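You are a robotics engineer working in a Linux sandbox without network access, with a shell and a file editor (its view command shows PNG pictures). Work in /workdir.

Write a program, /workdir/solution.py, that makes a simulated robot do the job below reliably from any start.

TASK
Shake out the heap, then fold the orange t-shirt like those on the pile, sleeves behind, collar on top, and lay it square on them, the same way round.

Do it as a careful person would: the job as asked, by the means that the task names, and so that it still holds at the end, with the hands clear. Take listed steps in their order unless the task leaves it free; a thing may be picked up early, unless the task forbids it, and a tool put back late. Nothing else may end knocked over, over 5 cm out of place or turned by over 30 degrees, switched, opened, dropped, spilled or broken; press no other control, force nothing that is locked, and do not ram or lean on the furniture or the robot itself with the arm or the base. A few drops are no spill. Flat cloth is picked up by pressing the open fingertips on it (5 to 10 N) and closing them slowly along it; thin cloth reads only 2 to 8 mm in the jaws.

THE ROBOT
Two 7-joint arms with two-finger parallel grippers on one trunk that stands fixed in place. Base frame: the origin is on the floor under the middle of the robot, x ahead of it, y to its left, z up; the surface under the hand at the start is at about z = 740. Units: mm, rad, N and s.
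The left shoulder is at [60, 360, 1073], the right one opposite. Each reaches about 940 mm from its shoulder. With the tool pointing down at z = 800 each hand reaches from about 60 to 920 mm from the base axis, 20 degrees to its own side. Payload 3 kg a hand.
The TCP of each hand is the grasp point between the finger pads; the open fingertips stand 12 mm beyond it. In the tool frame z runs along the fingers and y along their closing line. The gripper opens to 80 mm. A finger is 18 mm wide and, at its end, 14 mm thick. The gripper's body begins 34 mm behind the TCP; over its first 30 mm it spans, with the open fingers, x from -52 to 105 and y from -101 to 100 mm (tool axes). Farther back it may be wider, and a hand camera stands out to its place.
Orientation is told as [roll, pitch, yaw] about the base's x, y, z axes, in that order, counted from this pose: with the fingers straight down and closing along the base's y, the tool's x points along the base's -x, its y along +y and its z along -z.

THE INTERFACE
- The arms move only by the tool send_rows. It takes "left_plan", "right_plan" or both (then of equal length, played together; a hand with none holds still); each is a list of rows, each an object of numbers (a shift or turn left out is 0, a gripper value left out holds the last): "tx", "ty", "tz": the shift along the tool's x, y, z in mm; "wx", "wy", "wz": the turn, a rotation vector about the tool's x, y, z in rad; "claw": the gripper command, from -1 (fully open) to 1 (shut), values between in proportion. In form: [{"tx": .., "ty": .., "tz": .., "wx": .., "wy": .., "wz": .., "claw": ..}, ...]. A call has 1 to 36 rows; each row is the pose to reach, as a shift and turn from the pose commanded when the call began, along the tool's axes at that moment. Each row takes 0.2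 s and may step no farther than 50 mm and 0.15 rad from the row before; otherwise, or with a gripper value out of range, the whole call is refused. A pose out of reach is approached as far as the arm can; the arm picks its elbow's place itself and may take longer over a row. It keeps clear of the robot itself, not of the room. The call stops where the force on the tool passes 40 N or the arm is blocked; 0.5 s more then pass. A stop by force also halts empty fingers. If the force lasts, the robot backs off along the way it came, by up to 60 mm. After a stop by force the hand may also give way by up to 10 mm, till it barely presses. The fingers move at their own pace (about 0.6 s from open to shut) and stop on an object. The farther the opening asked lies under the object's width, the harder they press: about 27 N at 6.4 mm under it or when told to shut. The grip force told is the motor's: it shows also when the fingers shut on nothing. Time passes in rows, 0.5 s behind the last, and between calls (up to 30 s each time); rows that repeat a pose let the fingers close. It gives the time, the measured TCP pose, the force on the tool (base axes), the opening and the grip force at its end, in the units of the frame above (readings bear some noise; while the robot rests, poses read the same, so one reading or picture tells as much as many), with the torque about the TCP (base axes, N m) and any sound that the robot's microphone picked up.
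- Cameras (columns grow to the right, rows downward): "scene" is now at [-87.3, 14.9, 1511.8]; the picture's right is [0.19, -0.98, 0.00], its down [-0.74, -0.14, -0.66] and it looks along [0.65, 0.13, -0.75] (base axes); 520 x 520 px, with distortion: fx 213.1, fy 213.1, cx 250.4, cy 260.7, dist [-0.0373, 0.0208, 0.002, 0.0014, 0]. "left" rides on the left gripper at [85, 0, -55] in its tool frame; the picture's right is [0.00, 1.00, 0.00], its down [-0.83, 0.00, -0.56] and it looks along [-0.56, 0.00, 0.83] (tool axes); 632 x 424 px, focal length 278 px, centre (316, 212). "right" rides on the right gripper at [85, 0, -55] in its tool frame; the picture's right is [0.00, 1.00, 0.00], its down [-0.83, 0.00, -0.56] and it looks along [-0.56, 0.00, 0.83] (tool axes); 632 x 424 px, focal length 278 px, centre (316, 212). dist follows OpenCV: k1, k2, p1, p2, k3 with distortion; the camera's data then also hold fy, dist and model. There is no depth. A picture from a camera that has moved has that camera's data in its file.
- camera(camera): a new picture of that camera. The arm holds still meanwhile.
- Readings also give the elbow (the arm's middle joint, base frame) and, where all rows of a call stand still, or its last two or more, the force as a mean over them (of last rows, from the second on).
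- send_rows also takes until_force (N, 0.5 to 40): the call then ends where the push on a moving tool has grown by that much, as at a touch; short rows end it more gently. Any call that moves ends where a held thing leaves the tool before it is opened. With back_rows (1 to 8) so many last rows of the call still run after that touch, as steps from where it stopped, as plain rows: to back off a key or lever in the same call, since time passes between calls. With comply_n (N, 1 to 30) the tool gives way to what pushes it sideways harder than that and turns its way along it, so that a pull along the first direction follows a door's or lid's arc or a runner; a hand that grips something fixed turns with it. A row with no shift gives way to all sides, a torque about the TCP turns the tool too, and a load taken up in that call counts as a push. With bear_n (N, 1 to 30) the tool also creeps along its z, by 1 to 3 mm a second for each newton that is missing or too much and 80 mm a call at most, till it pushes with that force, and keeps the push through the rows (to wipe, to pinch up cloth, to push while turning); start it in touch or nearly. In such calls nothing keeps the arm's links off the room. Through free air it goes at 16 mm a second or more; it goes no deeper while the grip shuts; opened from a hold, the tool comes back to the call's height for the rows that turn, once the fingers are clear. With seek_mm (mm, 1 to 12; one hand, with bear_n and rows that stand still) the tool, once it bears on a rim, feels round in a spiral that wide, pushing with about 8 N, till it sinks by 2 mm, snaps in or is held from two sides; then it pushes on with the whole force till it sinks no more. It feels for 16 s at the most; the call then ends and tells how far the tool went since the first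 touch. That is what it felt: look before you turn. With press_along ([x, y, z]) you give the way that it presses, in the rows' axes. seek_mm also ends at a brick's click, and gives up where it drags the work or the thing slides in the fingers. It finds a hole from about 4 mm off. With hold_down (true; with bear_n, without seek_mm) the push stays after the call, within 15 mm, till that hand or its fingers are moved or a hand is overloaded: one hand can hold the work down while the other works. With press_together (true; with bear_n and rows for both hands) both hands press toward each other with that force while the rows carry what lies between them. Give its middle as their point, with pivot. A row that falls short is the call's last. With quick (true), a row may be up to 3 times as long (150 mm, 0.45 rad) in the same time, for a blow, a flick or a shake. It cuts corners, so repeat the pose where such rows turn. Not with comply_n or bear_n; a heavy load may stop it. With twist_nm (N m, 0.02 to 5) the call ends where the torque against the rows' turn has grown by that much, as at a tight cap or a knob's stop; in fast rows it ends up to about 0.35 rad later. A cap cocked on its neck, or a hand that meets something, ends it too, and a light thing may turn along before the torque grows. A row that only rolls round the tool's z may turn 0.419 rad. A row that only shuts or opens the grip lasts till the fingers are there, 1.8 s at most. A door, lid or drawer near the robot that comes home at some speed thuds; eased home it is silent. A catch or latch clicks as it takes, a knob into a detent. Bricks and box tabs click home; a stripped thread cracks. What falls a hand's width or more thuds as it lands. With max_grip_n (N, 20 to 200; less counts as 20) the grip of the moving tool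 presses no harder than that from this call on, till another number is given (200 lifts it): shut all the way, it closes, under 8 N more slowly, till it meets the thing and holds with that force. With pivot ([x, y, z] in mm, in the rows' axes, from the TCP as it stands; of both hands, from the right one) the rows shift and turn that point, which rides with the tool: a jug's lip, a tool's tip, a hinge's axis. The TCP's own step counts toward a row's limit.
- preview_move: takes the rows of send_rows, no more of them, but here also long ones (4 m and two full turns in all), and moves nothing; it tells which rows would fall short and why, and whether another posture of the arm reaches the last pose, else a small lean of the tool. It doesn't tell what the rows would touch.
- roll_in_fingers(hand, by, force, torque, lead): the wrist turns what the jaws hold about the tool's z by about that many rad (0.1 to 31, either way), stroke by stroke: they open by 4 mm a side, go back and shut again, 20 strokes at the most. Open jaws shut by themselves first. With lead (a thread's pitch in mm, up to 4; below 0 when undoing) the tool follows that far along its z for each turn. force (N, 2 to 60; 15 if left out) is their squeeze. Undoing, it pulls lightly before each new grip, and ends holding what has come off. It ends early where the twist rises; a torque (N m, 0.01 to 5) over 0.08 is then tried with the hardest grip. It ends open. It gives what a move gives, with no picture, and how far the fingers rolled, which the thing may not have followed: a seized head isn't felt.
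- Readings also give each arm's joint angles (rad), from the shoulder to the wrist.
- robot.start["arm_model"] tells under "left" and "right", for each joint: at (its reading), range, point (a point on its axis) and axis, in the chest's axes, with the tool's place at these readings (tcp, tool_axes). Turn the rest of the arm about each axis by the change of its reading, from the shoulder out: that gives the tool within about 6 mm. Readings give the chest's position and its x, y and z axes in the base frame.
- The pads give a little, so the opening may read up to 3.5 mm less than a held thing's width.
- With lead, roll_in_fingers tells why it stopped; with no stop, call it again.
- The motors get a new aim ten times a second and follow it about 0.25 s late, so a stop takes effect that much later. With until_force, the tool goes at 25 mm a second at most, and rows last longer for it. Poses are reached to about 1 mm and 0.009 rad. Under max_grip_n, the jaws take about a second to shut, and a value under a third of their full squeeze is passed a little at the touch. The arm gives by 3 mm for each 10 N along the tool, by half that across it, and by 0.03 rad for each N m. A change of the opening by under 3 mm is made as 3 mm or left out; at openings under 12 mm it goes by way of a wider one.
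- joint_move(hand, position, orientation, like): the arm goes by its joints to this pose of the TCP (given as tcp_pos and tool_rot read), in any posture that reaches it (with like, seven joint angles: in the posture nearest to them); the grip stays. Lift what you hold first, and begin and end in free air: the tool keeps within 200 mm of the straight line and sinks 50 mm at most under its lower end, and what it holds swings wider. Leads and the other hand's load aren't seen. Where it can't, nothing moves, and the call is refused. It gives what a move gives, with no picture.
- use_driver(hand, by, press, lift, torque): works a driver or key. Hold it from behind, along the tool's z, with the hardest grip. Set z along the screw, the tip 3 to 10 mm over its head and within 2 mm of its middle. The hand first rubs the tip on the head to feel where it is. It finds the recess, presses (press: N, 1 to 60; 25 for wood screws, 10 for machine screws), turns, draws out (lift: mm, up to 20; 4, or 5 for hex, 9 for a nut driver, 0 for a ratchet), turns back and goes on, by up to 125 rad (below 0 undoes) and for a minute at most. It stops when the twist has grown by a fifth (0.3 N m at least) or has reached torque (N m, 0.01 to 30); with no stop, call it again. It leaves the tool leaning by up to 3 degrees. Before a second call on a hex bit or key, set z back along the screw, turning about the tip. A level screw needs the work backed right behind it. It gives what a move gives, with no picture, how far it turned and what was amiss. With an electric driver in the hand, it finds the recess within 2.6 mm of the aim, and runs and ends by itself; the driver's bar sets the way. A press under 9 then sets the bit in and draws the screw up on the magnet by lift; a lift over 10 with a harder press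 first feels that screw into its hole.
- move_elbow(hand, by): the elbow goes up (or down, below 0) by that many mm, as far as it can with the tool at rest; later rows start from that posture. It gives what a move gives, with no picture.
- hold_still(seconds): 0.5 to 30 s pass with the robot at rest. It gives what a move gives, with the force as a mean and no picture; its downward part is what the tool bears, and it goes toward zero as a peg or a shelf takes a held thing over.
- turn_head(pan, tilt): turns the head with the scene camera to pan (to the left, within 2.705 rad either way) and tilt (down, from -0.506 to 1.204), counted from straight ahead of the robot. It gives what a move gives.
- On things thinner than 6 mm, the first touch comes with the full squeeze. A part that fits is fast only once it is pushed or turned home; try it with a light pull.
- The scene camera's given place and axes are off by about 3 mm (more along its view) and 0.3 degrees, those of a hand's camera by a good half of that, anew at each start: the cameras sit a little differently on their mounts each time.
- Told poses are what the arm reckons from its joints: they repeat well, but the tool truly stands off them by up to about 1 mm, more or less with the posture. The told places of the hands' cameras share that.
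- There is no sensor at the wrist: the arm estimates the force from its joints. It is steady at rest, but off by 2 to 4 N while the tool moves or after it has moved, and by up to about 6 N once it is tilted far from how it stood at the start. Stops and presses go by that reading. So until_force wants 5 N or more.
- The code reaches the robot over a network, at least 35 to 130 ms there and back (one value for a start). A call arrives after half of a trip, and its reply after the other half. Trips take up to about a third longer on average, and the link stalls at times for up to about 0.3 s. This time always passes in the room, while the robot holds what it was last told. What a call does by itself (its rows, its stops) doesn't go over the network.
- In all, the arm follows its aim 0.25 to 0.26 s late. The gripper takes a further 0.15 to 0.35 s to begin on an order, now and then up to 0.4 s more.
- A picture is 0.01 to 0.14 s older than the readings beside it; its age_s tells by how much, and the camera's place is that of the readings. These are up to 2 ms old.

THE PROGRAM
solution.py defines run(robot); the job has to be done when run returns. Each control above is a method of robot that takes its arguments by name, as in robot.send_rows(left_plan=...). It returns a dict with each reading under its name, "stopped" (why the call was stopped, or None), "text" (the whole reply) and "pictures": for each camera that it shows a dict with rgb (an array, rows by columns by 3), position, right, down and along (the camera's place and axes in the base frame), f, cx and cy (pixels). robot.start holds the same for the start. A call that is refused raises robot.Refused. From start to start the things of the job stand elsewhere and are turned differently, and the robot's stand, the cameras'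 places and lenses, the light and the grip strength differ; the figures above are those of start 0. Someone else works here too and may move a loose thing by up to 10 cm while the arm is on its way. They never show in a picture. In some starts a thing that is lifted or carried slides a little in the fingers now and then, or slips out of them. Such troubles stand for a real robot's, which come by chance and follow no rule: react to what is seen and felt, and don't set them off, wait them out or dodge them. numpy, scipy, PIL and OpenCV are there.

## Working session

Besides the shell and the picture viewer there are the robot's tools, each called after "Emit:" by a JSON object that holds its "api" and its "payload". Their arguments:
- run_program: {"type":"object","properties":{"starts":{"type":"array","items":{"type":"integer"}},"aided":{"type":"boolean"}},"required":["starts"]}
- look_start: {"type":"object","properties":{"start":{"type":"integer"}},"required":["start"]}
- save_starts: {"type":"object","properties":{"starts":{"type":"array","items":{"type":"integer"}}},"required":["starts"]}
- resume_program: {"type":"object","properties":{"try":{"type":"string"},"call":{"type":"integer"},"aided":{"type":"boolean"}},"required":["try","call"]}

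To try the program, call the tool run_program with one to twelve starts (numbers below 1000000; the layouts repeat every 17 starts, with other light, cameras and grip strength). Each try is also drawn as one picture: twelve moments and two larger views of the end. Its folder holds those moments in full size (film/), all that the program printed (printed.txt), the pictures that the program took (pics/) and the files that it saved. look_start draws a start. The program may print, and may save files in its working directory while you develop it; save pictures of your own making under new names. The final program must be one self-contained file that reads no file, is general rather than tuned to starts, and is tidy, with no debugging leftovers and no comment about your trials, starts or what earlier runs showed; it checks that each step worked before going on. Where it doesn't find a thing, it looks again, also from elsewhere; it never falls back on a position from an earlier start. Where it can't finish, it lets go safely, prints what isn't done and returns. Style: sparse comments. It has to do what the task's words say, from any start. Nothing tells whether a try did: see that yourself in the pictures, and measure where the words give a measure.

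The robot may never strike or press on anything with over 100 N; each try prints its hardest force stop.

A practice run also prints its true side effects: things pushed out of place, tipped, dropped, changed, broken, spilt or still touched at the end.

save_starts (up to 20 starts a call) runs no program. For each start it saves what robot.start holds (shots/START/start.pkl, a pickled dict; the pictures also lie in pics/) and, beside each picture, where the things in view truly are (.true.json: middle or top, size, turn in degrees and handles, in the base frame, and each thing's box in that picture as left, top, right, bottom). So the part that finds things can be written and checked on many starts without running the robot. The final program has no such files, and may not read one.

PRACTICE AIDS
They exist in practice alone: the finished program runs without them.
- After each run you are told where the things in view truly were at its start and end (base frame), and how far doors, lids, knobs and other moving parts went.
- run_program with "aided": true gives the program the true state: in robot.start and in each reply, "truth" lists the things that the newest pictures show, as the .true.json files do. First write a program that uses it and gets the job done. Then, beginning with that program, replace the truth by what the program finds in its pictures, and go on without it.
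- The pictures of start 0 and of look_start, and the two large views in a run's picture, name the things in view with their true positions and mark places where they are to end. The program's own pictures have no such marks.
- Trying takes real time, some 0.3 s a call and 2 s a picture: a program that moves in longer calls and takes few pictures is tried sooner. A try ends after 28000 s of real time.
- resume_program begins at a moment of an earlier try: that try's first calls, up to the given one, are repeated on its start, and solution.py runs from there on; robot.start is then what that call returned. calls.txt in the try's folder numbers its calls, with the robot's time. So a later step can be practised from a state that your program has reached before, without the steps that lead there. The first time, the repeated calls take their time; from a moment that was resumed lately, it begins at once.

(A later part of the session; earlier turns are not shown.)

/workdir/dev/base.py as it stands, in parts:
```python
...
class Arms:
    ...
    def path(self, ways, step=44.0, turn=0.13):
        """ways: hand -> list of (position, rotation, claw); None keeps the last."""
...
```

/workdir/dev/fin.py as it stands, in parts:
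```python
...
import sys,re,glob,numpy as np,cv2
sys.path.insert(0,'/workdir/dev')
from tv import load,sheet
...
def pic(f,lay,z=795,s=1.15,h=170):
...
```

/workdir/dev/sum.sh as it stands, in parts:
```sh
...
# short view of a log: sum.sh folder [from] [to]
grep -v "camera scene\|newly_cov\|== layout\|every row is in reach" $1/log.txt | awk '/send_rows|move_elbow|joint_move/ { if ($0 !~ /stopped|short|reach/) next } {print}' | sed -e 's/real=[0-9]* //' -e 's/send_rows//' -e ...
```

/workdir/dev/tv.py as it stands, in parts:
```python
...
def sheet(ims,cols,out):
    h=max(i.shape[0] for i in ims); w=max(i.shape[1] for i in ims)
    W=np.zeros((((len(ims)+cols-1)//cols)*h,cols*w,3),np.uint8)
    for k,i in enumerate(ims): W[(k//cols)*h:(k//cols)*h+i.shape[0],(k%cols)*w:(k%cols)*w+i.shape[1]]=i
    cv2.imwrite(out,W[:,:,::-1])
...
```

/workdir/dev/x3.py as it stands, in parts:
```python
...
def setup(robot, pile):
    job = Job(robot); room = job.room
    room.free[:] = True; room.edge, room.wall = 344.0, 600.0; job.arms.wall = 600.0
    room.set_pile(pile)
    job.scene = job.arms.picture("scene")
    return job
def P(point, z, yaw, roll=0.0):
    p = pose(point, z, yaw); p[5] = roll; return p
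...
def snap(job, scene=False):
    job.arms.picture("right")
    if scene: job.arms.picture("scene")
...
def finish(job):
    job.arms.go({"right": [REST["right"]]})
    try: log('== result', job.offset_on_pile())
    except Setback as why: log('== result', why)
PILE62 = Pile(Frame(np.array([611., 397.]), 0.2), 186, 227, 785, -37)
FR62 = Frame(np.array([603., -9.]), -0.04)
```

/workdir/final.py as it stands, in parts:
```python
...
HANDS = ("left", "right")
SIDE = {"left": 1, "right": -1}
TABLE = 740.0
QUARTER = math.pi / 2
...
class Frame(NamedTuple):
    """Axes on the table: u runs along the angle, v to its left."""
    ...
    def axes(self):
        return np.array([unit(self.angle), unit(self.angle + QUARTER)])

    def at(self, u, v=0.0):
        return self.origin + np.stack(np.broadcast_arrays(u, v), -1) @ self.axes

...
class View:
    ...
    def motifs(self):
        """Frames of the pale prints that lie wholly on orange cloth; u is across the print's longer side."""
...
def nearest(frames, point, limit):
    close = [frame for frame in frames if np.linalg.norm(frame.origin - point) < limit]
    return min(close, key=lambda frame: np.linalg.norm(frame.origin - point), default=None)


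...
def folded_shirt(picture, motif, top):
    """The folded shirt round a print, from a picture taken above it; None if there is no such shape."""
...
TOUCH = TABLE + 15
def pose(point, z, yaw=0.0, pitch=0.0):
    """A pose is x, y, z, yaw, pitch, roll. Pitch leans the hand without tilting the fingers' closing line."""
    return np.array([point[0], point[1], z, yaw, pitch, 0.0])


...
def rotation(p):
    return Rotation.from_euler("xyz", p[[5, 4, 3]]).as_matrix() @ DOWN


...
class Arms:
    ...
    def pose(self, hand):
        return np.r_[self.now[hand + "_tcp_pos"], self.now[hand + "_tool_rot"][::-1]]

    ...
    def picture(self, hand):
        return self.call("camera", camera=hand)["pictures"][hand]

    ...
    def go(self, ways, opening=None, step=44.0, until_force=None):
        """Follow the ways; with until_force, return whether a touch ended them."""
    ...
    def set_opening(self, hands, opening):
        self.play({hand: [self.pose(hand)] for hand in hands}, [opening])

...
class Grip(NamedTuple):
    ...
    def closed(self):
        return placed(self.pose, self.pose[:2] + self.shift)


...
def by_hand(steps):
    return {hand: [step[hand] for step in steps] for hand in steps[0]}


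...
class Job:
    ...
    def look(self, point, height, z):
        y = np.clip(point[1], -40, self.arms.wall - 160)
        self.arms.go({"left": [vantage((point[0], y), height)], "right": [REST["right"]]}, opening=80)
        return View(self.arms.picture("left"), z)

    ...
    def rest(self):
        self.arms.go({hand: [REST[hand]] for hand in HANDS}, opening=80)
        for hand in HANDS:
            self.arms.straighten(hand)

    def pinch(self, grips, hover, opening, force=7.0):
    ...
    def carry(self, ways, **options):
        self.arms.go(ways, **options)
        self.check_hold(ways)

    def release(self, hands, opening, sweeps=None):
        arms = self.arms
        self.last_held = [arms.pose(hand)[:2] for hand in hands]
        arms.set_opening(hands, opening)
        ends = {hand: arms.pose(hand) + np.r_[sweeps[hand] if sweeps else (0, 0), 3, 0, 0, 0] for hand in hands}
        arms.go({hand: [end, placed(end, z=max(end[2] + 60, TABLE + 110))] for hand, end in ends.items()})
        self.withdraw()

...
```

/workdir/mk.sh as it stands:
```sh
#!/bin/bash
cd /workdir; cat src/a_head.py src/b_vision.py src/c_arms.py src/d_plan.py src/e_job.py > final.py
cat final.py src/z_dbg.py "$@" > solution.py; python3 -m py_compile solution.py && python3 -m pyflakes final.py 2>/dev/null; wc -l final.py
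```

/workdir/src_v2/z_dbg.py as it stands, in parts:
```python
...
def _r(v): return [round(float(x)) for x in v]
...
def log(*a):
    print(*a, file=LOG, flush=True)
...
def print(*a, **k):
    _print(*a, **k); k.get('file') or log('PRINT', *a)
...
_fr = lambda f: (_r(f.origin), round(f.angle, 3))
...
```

```bash
cd /workdir; ls runs/034_start62/pics | grep png | tr '\n' ' '; cut -c1-170 runs/034_start62/log.txt | sed -e 's/, /,/g' -e 's/ Ey.*//'; cat dev/mont.py; python3 dev/mont.py v/m.png 4 0.55 $(ls runs/034_start62/pics/*right.png | tail -11) $(ls runs/034_start62/pics/*left.png | tail -1)
```

```text
127_scene.png 128_scene.png 137_right.png 139_right.png 141_right.png 143_right.png 145_right.png 146_scene.png 149_right.png 150_scene.png 152_right.png 154_right.png 156_right.png 158_right.png 161_right.png 165_left.png 1 camera scene own [[400,31,757],[428,-51,770],[487,-22,754],[498,37,761]] neck [389,-6,742] open 0.26 top 800.0
2 send_rows  t=198.7 real=725 l:[534,-4,1180] y0.00 p0.35 w79.8 g0 Fz1
3 send_rows  t=203.5 real=729 l:[585,-9,840] y-1.61 p0.00 w39.9 g0 Fz0
4 send_rows  t=204.6 real=731 l:[585,-8,794] y-1.61 p0.00 w39.9 g0 Fz-2
5 send_rows {'until_force': 13} t=206.4 real=739 l:[584,-9,764] y-1.61 p0.00 w39.9 g0 Fz-0
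6 send_rows {'bear_n': 11} t=207.7 real=750 l:[585,-9,756] y-1.61 p-0.00 w40.1 g1 Fz11
7 send_rows {'bear_n': 11,'max_grip_n': 60} t=209.5 real=764 l:[569,-8,756] y-1.61 p-0.01 w8.0 g6 Fz11
8 send_rows {'bear_n': 11} t=210.7 real=775 l:[569,-8,756] y-1.61 p-0.01 w8.0 g6 Fz11
9 camera right own [[405,34,757],[429,-49,768],[489,-22,754],[502,35,761]] neck [391,-6,742] open 0.24 top 798.0
10 send_rows  t=211.9 real=788 l:[552,-6,814] y-1.61 p0.01 w7.6 g5 Fz-2
11 camera right own [[400,36,749],[422,-47,765],[485,-20,758],[494,38,767]] neck [389,-6,742] open 0.23 top 825.0
12 send_rows  t=213.2 real=799 l:[509,-6,899] y-1.61 p0.01 w7.6 g5 Fz-2
13 camera right own [[441,32,746],[449,-50,755],[483,-23,802],[495,37,807]] neck [429,-10,742] open 0.14 top 910.0
14 send_rows  t=214.5 real=810 l:[492,-4,965] y-1.61 p-0.00 w7.6 g4 Fz-0
15 camera right own [[422,33,754],[476,-45,785],[474,-21,854],[556,68,747]] neck [453,12,768] open 0.14 top 975.0
16 send_rows  t=215.6 real=819 l:[478,-4,1030] y-1.61 p-0.00 w7.6 g5 Fz-1
17 camera right own [[419,28,813],[396,-40,837],[467,-62,850],[498,77,803]] neck [453,14,830] open 0.15 top 1040.0
18 camera scene own [[423,28,812],[390,-24,838],[465,-59,812],[503,76,802]] neck [456,12,830] open 0.16 top 1040.0
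19 send_rows  t=218.8 real=840 l:[735,421,1036] y-1.38 p0.00 w7.1 g4 Fz-1
20 send_rows  t=222.0 real=856 l:[734,421,1035] y-1.38 p0.00 w7.1 g5 Fz-3
21 camera right own [[674,437,817],[668,378,838],[733,368,805],[732,501,805]] neck [712,429,834] open 0.14 top 1045.0
22 camera scene own [[672,437,817],[665,378,839],[730,366,805],[730,500,804]] neck [710,428,834] open 0.14 top 1045.0
23 send_rows  t=223.2 real=865 l:[727,420,993] y-1.37 p-0.01 w7.1 g4 Fz-2
24 camera right own [[671,437,783],[664,376,795],[738,365,783],[720,498,762]] neck [712,429,792] open 0.15 top 1003.0
25 send_rows  t=224.5 real=875 l:[668,409,938] y-1.38 p0.00 w7.1 g4 Fz2
26 camera right own [[670,437,783],[661,370,783],[739,365,775],[712,506,747]] neck [715,429,783] open 0.18 top 948.0
27 send_rows  t=226.2 real=888 l:[589,393,863] y-1.38 p0.00 w7.1 g4 Fz-2
28 camera right own [[669,437,783],[661,370,783],[738,365,775],[710,508,746]] neck [716,429,783] open 0.24 top 873.0
29 send_rows  t=227.5 real=903 l:[544,382,811] y-1.37 p-0.01 w7.3 g4 Fz-2
30 camera right own [[663,436,783],[655,370,783],[731,362,787],[705,507,749]] neck [696,427,783] open 0.25 top 838.0
31 send_rows  t=228.8 real=916 l:[544,382,811] y-1.37 p-0.01 w36.3 g0 Fz-2
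32 send_rows  t=229.9 real=923 l:[544,383,894] y-1.37 p0.00 w36.3 g0 Fz-2
33 camera right own [[663,436,783],[655,370,783],[731,362,786],[702,509,748]] neck [696,427,783] open 0.26 top 834.0
34 send_rows  t=234.2 real=928 l:[544,383,895] y-1.37 p0.00 w36.3 g0 Fz-2
35 send_rows  t=237.3 real=932 l:[654,397,1059] y-0.00 p0.35 w80.0 g0 Fz1
36 camera left own [[663,436,783],[655,370,783],[731,362,786],[702,509,748]] neck [696,427,783] open 0.26 top 834.0
== motif None 0
== result the shirt's front does not show on the pile
import sys
from PIL import Image, ImageDraw
def mont(files,out,cols=2,scale=1.0):
    ims=[Image.open(f).convert('RGB') for f in files]
    w=int(max(i.width for i in ims)*scale); h=int(max(i.height for i in ims)*scale)
    rows=(len(ims)+cols-1)//cols
    W=Image.new('RGB',(cols*w,rows*h))
    for k,(f,i) in enumerate(zip(files,ims)):
        i=i.resize((int(i.width*scale),int(i.height*scale)),Image.LANCZOS)
        ImageDraw.Draw(i).text((4,4),'/'.join(f.split('/')[-3:]).replace('pics/',''),fill='yellow')
        W.paste(i,((k%cols)*w,(k//cols)*h))
    W.save(out)
if __name__=='__main__':
    mont(sys.argv[4:],sys.argv[1],int(sys.argv[2]),float(sys.argv[3]))
```

View /workdir/v/m.png

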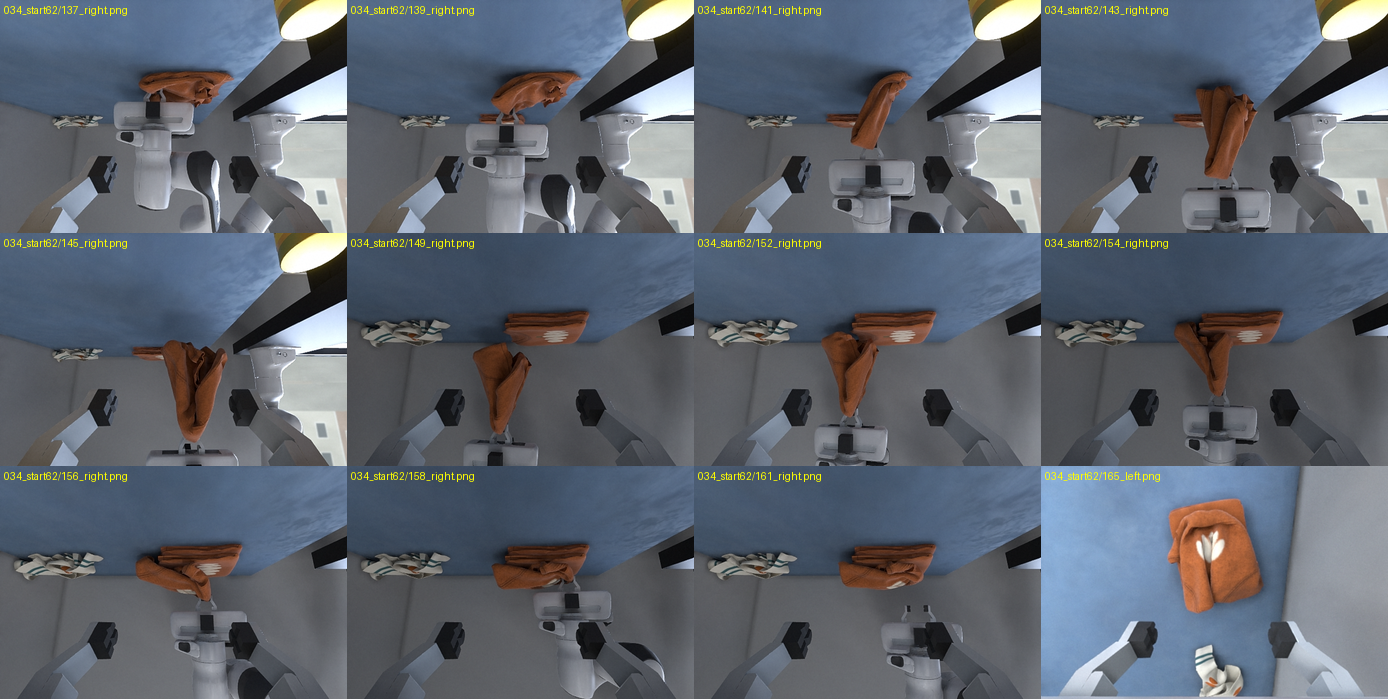

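```bash
cd /workdir; cat > dev/side.py <<'EOF'
# side.py out cols run [idx...]: right-camera pictures upright, cropped round the cloth; then the top view
import sys,glob,numpy as np,cv2
sys.path.insert(0,'/workdir/dev')
from tv import sheet
from fin import pic
ims=[]
for run in sys.argv[3:]:
    run,_,sel=run.partition(':')
    fs=sorted(glob.glob(run+'/pics/*right.png'))
    if sel: fs=[fs[int(i)] for i in sel.split(',') if i!='n']
    for f in fs:
        im=cv2.imread(f)[::-1,::-1,::-1]
        im=im[50:330,196:436]
        im=cv2.resize(im,None,fx=1.39,fy=1.39,interpolation=cv2.INTER_CUBIC)
        im=np.ascontiguousarray((255*(im/255.)**0.7).astype(np.uint8))
        cv2.putText(im,f.split('/')[-3]+' '+f.split('/')[-1][:3],(4,12),0,0.4,(255,255,0)); ims.append(im)
    ims.append(pic(sorted(glob.glob(run+'/pics/*left.png'))[-1],int(run.split('start')[-1])))
sheet(ims,int(sys.argv[2]),sys.argv[1])
EOF
python3 dev/side.py v/m.png 4 runs/034_start62:1,2,3,4,5,7,8
```

```text
(no output)
```

View /workdir/v/m.png

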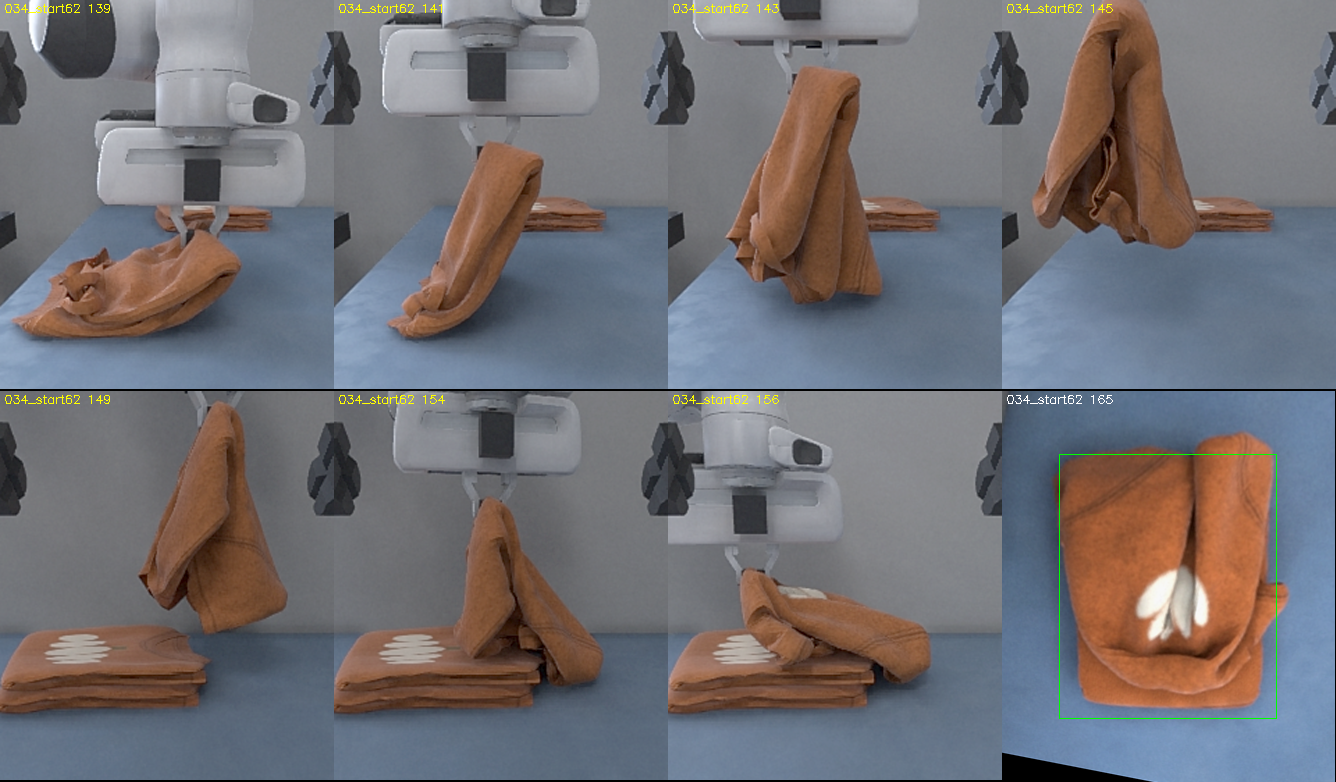

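```bash
cd /workdir; cat >> dev/x3.py <<'EOF'
def flip2(job, frame, to, lane=63, snaps=True):
    arms = job.arms
    options = {h: job.room.grips(h, frame.at(-18, SIDE[h] * lane), frame.angle - SIDE[h] * QUARTER, 0.0, frame.axes[0], 40, TOUCH + 4, 0.01) for h in HANDS}
    grips = {h: o[0] for h, o in options.items()}
    job.rest(); job.scene = arms.picture("scene")
    job.pinch(grips, TABLE + 110, 40, 10)
    def both(f, u, z): return {h: pose(f.at(u, SIDE[h] * lane), TABLE + z, f.angle - SIDE[h] * QUARTER) for h in HANDS}
    job.carry(by_hand([both(frame, -48, 80), both(frame, -95, 160), both(frame, -125, 250)]))
    arms.picture("scene"); arms.picture("left")
    job.carry(by_hand([both(to, 125, 250)]))
    arms.picture("scene")
    job.carry(by_hand([both(to, 118, 208), both(to, 58, 153), both(to, -22, 78), both(to, -69, 26)]), step=30)
    job.spot = to.origin
    job.release(HANDS, 36)
def faceup(job, near):
    view = job.look(near, 400, TABLE + 25)
    motif = nearest(view.motifs(), near, 120)
    p = motif and folded_shirt(view.picture, motif, TABLE + 30)
    log('== faceup', p and (_fr(p.frame), _r(p[1:])))
    return p
EOF
cat > dev/v.py <<'EOF'
def main(robot):
    job = setup(robot, PILE62); arms = job.arms; frame = FR62; pile = PILE62
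    to = Frame(np.array([630., 60.]), 0.1)
    flip2(job, frame, to)
    own = faceup(job, to.origin)
    if not own: return
    f = own.frame; job.scene = arms.picture("scene")
    u0 = 105 - own.length / 2
    g = job.room.grips("left", f.at(u0, own.width / 2 - 18), f.angle, 0.0, f.axes[1], 40, TOUCH + 4, 0.01)[0]
    job.pinch({"left": g}, TABLE + 110, 40, 11)
    arms.go({"right": [pose((400, 30), 930, 0.9, -0.7)]}); snap(job)
    over = lambda v, z: pose(pile.frame.at(105 - pile.length / 2, v), TABLE + z, pile.frame.angle)
    job.carry({"left": [pose(g.closed[:2] + 0 * f.axes[1], TABLE + 70, f.angle), over(-190, 110)]}, step=25); snap(job)
    for v, z in ((-100, 115), (-30, 115), (20, 105), (57, 68)):
        job.carry({"left": [over(v, z)]}, step=20); snap(job)
    arms.set_opening(["left"], 45); arms.go({"left": [over(57, 150)]}); snap(job)
    finish(job)
EOF
./mk.sh dev/x3.py dev/v.py
```

```text
1131 final.py
```

Emit:
{"api": "resume_program", "payload": {"try": "032_start62", "call": 104, "aided": true}}

```text
start 62: the program ran to its end; ended at 267 s after 51 calls; force stops 0; side effects: none; picture: runs/035_start62/film.png
truly, at the start (base frame, mm): orange t-shirt middle [564.0, 153.0, 772.0], its own corners (two of the hem, then the upper outer ends) [[485.0, 159.0, 741.0], [558.0, 157.0, 741.0], [600.0, 48.0, 741.0], [521.0, 237.0, 741.0]], the middle of its top edge [644.0, 119.0, 745.0], 21% lying open; folded orange t-shirt middle [614.0, 395.0, 771.0], turned -79.0 degrees; folded orange t-shirt middle [616.0, 393.0, 750.0], turned -82.0 degrees; honey jar middle [411.0, -295.0, 777.0], turned 0.0 degrees; jam jar middle [411.0, -371.0, 777.0], turned 0.0 degrees
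truly, at the end (base frame, mm): orange t-shirt middle [600.0, 370.0, 794.0], its own corners (two of the hem, then the upper outer ends) [[657.0, 457.0, 784.0], [675.0, 302.0, 781.0], [640.0, 332.0, 794.0], [614.0, 414.0, 791.0]], the middle of its top edge [712.0, 401.0, 784.0], 28% lying open; folded orange t-shirt middle [614.0, 397.0, 771.0], turned -80.0 degrees; jam jar middle [411.0, -371.0, 777.0], turned 0.0 degrees; honey jar middle [411.0, -295.0, 777.0], turned 0.0 degrees; folded orange t-shirt middle [616.0, 393.0, 750.0], turned -82.0 degrees; pillar candle middle [411.0, -447.0, 781.0], turned 0.0 degrees; tea tin middle [411.0, -523.0, 780.0], turned 0.0 degrees; gift crate middle [610.0, -485.0, 763.0], turned -90.0 degrees; cinnamon tin middle [411.0, -599.0, 782.0], turned 0.0 degrees
solution.py:98: RuntimeWarning: overflow encountered in multiply
  return CELL * (outside - inside)
```

```bash
cd /workdir; cut -c1-200 runs/035_start62/log.txt | sed -e 's/, /,/g' -e 's/ Ey[^ ]* q[^ ]*//g' -e 's/real=[0-9]*//'| tail -48; python3 dev/side.py v/m.png 4 runs/035_start62;  python3 dev/mont.py v/n.png 3 0.8 $(ls runs/035_start62/pics/*scene.png | tail -4 | head -2) $(ls runs/035_start62/pics/*left.png | tail -2 | head -1)
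```

```text
9 send_rows {'bear_n': 10} t=208.9  l:[588,55,760] y-1.61 p0.00 w39.9 g0 Fz7 r:[583,-72,761] y1.53 p-0.00 w39.9 g0 Fz7 
10 send_rows {'bear_n': 10,'max_grip_n': 60} t=211.2  l:[570,55,760] y-1.61 p0.00 w6.7 g24 Fz10 r:[566,-71,761] y1.52 p-0.00 w8.2 g13 Fz10 
11 send_rows {'bear_n': 10} t=212.4  l:[570,55,760] y-1.61 p0.00 w6.7 g25 Fz10 r:[566,-71,761] y1.52 p-0.00 w8.2 g13 Fz10 
12 send_rows  t=215.7  l:[479,60,986] y-1.61 p-0.00 w6.7 g24 Fz-0 r:[475,-68,984] y1.53 p0.00 w7.8 g13 Fz-1 
13 camera scene own [[459,55,793],[459,-65,809],[476,-29,862],[466,43,868]] neck [495,-14,767] open 0.09 top 993.0
14 camera left own [[464,55,792],[463,-65,808],[478,-29,862],[468,43,868]] neck [501,-14,767] open 0.09 top 993.0
15 send_rows  t=219.1  l:[748,136,989] y-1.47 p0.01 w6.7 g24 Fz-1 r:[760,10,990] y1.67 p-0.02 w7.8 g12 Fz-1 
16 camera scene own [[733,130,796],[748,11,812],[760,48,866],[738,118,870]] neck [777,65,771] open 0.09 top 998.0
17 send_rows  t=222.2  l:[559,114,766] y-1.48 p-0.00 w6.7 g24 Fz3 r:[569,-9,766] y1.67 p-0.00 w8.0 g12 Fz2 
18 send_rows  t=224.6  l:[559,114,765] y-1.47 p0.00 w35.7 g0 Fz-2 r:[566,-8,765] y1.67 p-0.00 w35.9 g0 Fz0 
19 move_elbow {'hand': 'left','by': 200} t=226.3  l:[559,114,766] y-1.47 p-0.00 w35.7 g0 Fz-2 r:[566,-9,765] y1.67 p-0.00 w35.9 g0 Fz0 
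20 send_rows  t=227.5  l:[557,114,848] y-1.47 p-0.00 w35.7 g0 Fz-2 r:[567,-8,849] y1.67 p-0.00 w35.9 g0 Fz-3 
21 send_rows  t=229.7  l:[558,114,940] y-1.47 p0.00 w80.0 g0 Fz-0 r:[567,-8,940] y1.67 p-0.00 w79.8 g0 Fz-1 
22 send_rows  t=233.1  l:[480,300,1060] y0.01 p-0.01 w80.0 g0 Fz-2 r:[439,-339,1080] y-0.01 p-0.00 w79.8 g0 Fz-1 
23 joint_move {'hand': 'left'} t=234.9  l:[480,300,1059] y0.01 p-0.01 w80.0 g0 Fz-0 r:[439,-339,1081] y-0.00 p-0.00 w79.8 g0 Fz-1 
24 send_rows  t=237.8  l:[673,61,1058] y0.00 p0.35 w80.0 g0 Fz2 r:[440,-339,1080] y-0.00 p0.01 w79.8 g0 Fz-2 
25 camera left own [[711,132,742],[699,2,749],[669,36,755],[657,111,754]] neck [759,61,742] open 0.28 top 779.0
== motif ([8,0],-3.126) 2
== faceup (([653,60],0.016),[188,225,770,-15])
26 camera scene own [[711,132,742],[699,2,749],[669,36,755],[657,111,754]] neck [759,61,742] open 0.28 top 779.0
27 send_rows  t=240.7  l:[644,135,849] y0.01 p0.00 w39.9 g0 Fz-0 r:[440,-339,1080] y-0.00 p0.01 w79.8 g0 Fz-2 
28 camera scene own [[711,132,742],[699,2,749],[669,36,755],[657,111,754]] neck [759,61,742] open 0.28 top 779.0
== newly_covered 0
29 send_rows  t=242.1  l:[645,136,795] y0.01 p0.00 w39.9 g0 Fz-1 r:[440,-339,1080] y-0.00 p0.01 w79.8 g0 Fz-2 
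30 send_rows {'until_force': 13} t=243.9  l:[644,136,765] y0.01 p0.00 w39.9 g0 Fz3 r:[440,-339,1080] y-0.00 p0.01 w79.8 g0 Fz-2 
31 send_rows {'bear_n': 11} t=245.1  l:[645,136,763] y0.02 p-0.01 w39.9 g0 Fz8 r:[440,-339,1080] y-0.00 p0.01 w79.8 g0 Fz-2 
32 send_rows {'bear_n': 11,'max_grip_n': 60} t=246.9  l:[646,118,762] y0.02 p-0.01 w6.3 g15 Fz12 r:[440,-339,1080] y-0.00 p0.01 w79.8 g0 Fz-3 
33 send_rows {'bear_n': 11} t=248.1  l:[647,118,762] y0.02 p-0.01 w6.3 g15 Fz12 r:[440,-339,1080] y-0.00 p0.01 w79.8 g0 Fz-3 
34 send_rows  t=251.5  l:[646,118,762] y0.02 p-0.01 w6.3 g15 Fz9 r:[401,28,928] y0.91 p-0.70 w79.8 g0 Fz1 
35 camera right own [[711,133,748],[700,2,749],[669,35,754],[661,106,746]] neck [761,62,742] open 0.26 top 783.0
36 send_rows  t=253.8  l:[638,208,845] y0.20 p0.01 w5.5 g30 Fz-1 r:[401,29,928] y0.91 p-0.70 w79.8 g0 Fz-0 
37 camera right own [[689,245,810],[706,116,749],[673,147,755],[655,205,804]] neck [738,197,759] open 0.22 top 858.0
38 send_rows  t=255.5  l:[623,297,855] y0.21 p-0.00 w5.5 g30 Fz-0 r:[401,28,928] y0.91 p-0.70 w79.8 g0 Fz-1 
39 camera right own [[671,337,820],[695,215,749],[660,244,756],[640,294,814]] neck [726,294,771] open 0.22 top 868.0
40 send_rows  t=257.0  l:[608,366,855] y0.20 p-0.00 w5.5 g30 Fz-2 r:[401,28,928] y0.91 p-0.70 w79.8 g0 Fz-1 
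41 camera right own [[661,396,815],[686,258,751],[651,283,765],[627,355,818]] neck [720,343,784] open 0.24 top 868.0
42 send_rows  t=258.3  l:[599,415,845] y0.20 p0.01 w5.5 g31 Fz-1 r:[401,28,928] y0.91 p-0.70 w79.8 g0 Fz-0 
43 camera right own [[653,439,804],[678,287,760],[645,306,790],[617,401,812]] neck [714,377,786] open 0.25 top 858.0
44 send_rows  t=259.6  l:[592,451,809] y0.20 p-0.00 w5.5 g30 Fz-1 r:[401,28,928] y0.91 p-0.70 w79.8 g0 Fz-0 
45 camera right own [[655,458,783],[675,302,783],[639,334,795],[611,429,790]] neck [713,404,784] open 0.27 top 827.0
46 send_rows  t=260.9  l:[592,451,808] y0.20 p-0.00 w45.4 g0 Fz0 r:[401,29,928] y0.91 p-0.70 w79.8 g0 Fz-0 
47 send_rows  t=262.7  l:[591,451,890] y0.20 p-0.00 w45.6 g0 Fz-1 r:[401,28,928] y0.91 p-0.70 w79.8 g0 Fz0 
48 camera right own [[657,457,784],[675,302,781],[640,332,794],[614,414,791]] neck [712,401,784] open 0.28 top 822.0
49 send_rows  t=265.4  l:[592,452,891] y0.20 p-0.00 w45.6 g0 Fz-2 r:[439,-341,1079] y-0.00 p0.00 w79.8 g0 Fz0 
50 send_rows  t=267.0  l:[654,397,1059] y-0.01 p0.35 w80.0 g0 Fz0 r:[440,-340,1080] y-0.00 p0.00 w79.8 g0 Fz-0 
51 camera left own [[657,457,784],[675,302,781],[640,332,794],[614,414,791]] neck [712,401,784] open 0.28 top 822.0
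== motif ([23,-13],-2.968) 1
== result (array([ 19.58313217,-18.58878581]),-0.026669643267040133)
```

View /workdir/v/m.png

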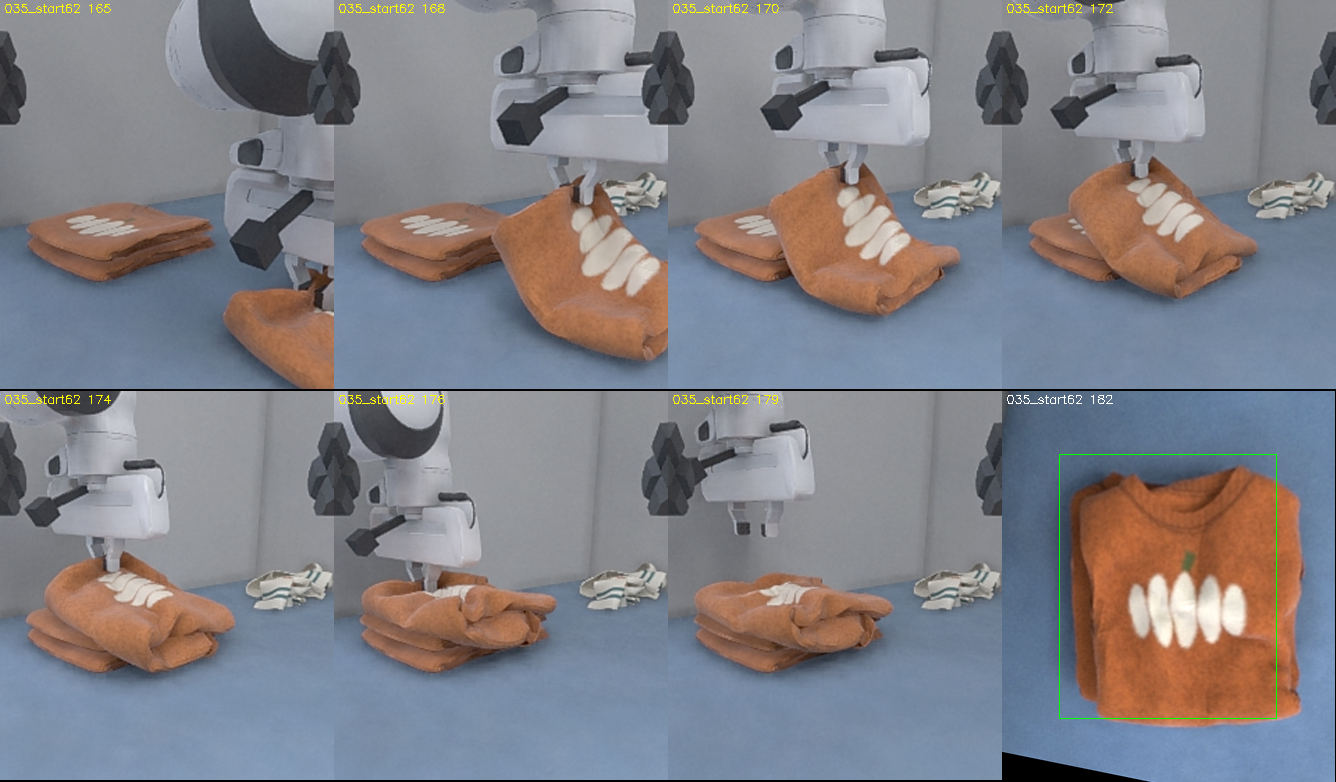

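View /workdir/v/n.png

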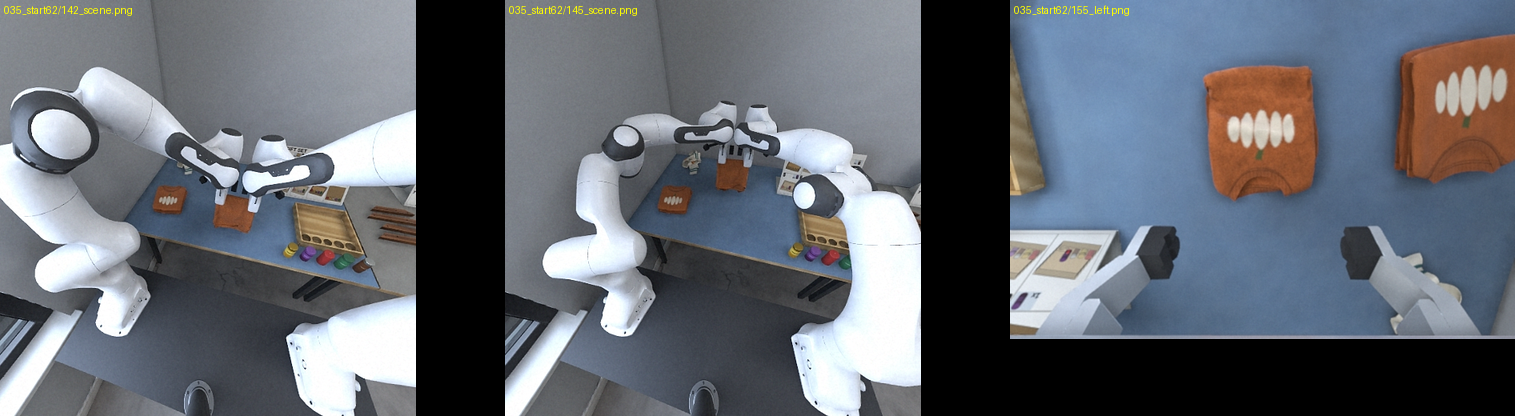

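```bash
cd /workdir; sed -n '126,136p' runs/035_start62/calls.txt
cat > dev/v.py <<'EOF'
def main(robot):
    job = setup(robot, PILE62); arms = job.arms; pile = PILE62
    arms.go({"right": [pose((560, -130), 1000, QUARTER, 0.0)]})
    def at(x, y, z, yaw): job.carry({"left": [pose((x, y), TABLE + z, yaw)]}, step=25); snap(job)
    at(646, 140, 100, 0.02)
    at(720, 140, 100, 0.02)
    at(780, 140, 100, 0.02)
    at(660, 150, 100, 0.02)
    over = lambda v, z, roll=0: P(pile.frame.at(105 - pile.length / 2, v), TABLE + z, pile.frame.angle, roll)
    job.carry({"left": [over(-190, 110)]}, step=25); snap(job)
    job.carry({"left": [over(-30, 115), over(62, 122, 0.7)]}, step=20)
    arms.go({"right": [pose((400, 130), 930, 0.9, -0.7)]}); snap(job)
    arms.set_opening(["left"], 45); snap(job); arms.go({"left": [over(62, 190, 0.7)]}); snap(job)
    arms.go({"left": [over(-30, 250)]})
    finish(job)
EOF
./mk.sh dev/x3.py dev/v.py; python3 - <<'EOF'
import sys; sys.path.insert(0,'/workdir')
from final import *
p=pose((0,0),0); p[5]=0.7; print(rotation(p)[:,2])
EOF
grep -n "" runs/035_start62/calls.txt | sed -n '137,140p'
```

```text
126 233.1 s send_rows
127 234.9 s joint_move
128 237.8 s send_rows
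129 237.9 s camera
130 238.1 s camera
131 240.7 s send_rows
132 240.8 s camera
133 242.1 s send_rows
134 243.9 s send_rows
135 245.1 s send_rows
136 246.9 s send_rows
1131 final.py
[ 0.          0.64421769 -0.76484219]
137:137 248.1 s send_rows
138:138 251.5 s send_rows
139:139 251.6 s camera
140:140 253.8 s send_rows
```

Emit:
{"api": "resume_program", "payload": {"try": "035_start62", "call": 137, "aided": true}}

```text
start 62: the program ran to its end; ended at 277 s after 23 calls; force stops 0; side effects: none; picture: runs/036_start62/film.png
truly, at the start (base frame, mm): orange t-shirt middle [564.0, 153.0, 772.0], its own corners (two of the hem, then the upper outer ends) [[485.0, 159.0, 741.0], [558.0, 157.0, 741.0], [600.0, 48.0, 741.0], [521.0, 237.0, 741.0]], the middle of its top edge [644.0, 119.0, 745.0], 21% lying open; folded orange t-shirt middle [614.0, 395.0, 771.0], turned -79.0 degrees; folded orange t-shirt middle [616.0, 393.0, 750.0], turned -82.0 degrees; honey jar middle [411.0, -295.0, 777.0], turned 0.0 degrees; jam jar middle [411.0, -371.0, 777.0], turned 0.0 degrees
truly, at the end (base frame, mm): orange t-shirt middle [592.0, 414.0, 795.0], its own corners (two of the hem, then the upper outer ends) [[655.0, 501.0, 782.0], [668.0, 340.0, 790.0], [637.0, 372.0, 794.0], [602.0, 470.0, 794.0]], the middle of its top edge [701.0, 443.0, 783.0], 29% lying open; folded orange t-shirt middle [613.0, 405.0, 771.0], turned -82.0 degrees; jam jar middle [411.0, -371.0, 777.0], turned 0.0 degrees; honey jar middle [411.0, -295.0, 777.0], turned 0.0 degrees; folded orange t-shirt middle [616.0, 394.0, 750.0], turned -82.0 degrees; pillar candle middle [411.0, -447.0, 781.0], turned 0.0 degrees; tea tin middle [411.0, -523.0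, 780.0], turned 0.0 degrees; gift crate middle [610.0, -485.0, 763.0], turned -90.0 degrees; cinnamon tin middle [411.0, -599.0, 782.0], turned 0.0 degrees
solution.py:98: RuntimeWarning: overflow encountered in multiply
  return CELL * (outside - inside)
```

```bash
cd /workdir; cut -c1-200 runs/036_start62/log.txt | sed -e 's/, /,/g' -e 's/ Ey[^ ]* q[^ ]*//g' -e 's/real=[0-9]*//' -e 's/ r:.*//'| tail -48; python3 dev/side.py v/m.png 4 runs/036_start62:5,6,7;  python3 dev/tv.py v/n.png 5 0.75 480,920,-80,290,755 $(ls runs/036_start62/pics/*right.png | head -5)
```

```text
1 camera scene own [[711,133,748],[700,2,749],[669,35,754],[661,106,746]] neck [761,62,742] open 0.26 top 783.0
2 send_rows  t=252.2  l:[646,118,762] y0.02 p-0.01 w6.3 g16 Fz10
3 send_rows  t=254.2  l:[644,139,834] y0.02 p0.00 w5.5 g30 Fz-2
4 camera right own [[702,165,800],[701,29,749],[671,63,754],[659,130,795]] neck [749,104,758] open 0.24 top 848.0
5 send_rows  t=255.7  l:[721,140,840] y0.02 p0.00 w5.5 g30 Fz1
6 camera right own [[779,158,801],[725,29,749],[712,72,755],[735,133,800]] neck [798,83,756] open 0.22 top 853.0
7 send_rows  t=257.2  l:[779,140,839] y0.03 p0.00 w5.5 g30 Fz-2
8 camera right own [[837,157,799],[769,34,749],[761,79,755],[794,134,799]] neck [847,79,753] open 0.21 top 852.0
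9 send_rows  t=258.9  l:[660,150,840] y0.02 p0.00 w5.5 g30 Fz-1
10 camera right own [[708,188,807],[746,79,750],[710,108,753],[676,148,800]] neck [767,157,760] open 0.2 top 854.0
11 send_rows  t=260.2  l:[640,209,850] y0.20 p-0.00 w5.5 g30 Fz-0
12 camera right own [[685,250,812],[725,132,750],[687,159,753],[656,206,809]] neck [746,214,768] open 0.22 top 863.0
13 send_rows  t=263.7  l:[590,456,861] y0.21 p0.00 w4.8 g30 Fz-0
14 send_rows  t=266.1  l:[589,457,861] y0.20 p-0.01 w4.8 g30 Fz-1
15 camera right own [[642,498,828],[668,340,790],[637,372,794],[603,462,825]] neck [695,440,783] open 0.25 top 873.0
16 send_rows  t=267.4  l:[590,456,861] y0.20 p-0.01 w44.9 g0 Fz-0
17 camera right own [[655,501,782],[668,340,790],[637,372,794],[602,470,794]] neck [701,443,783] open 0.29 top 818.0
18 send_rows  t=268.5  l:[590,456,930] y0.20 p0.01 w44.9 g0 Fz-1
19 camera right own [[655,501,782],[668,340,790],[637,372,794],[602,470,794]] neck [701,443,783] open 0.29 top 818.0
20 send_rows  t=270.4  l:[609,366,989] y0.20 p-0.00 w44.9 g0 Fz-1
21 send_rows  t=274.2  l:[609,366,990] y0.20 p-0.01 w44.9 g0 Fz-1
22 send_rows  t=276.4  l:[654,398,1058] y-0.00 p0.36 w79.8 g0 Fz0
23 camera left own [[655,501,782],[668,340,790],[637,372,794],[602,470,794]] neck [701,443,783] open 0.29 top 818.0
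== motif ([11,29],-2.979) 1
== result (array([16.84809508,25.15553954]),-0.03701480026938597)
```

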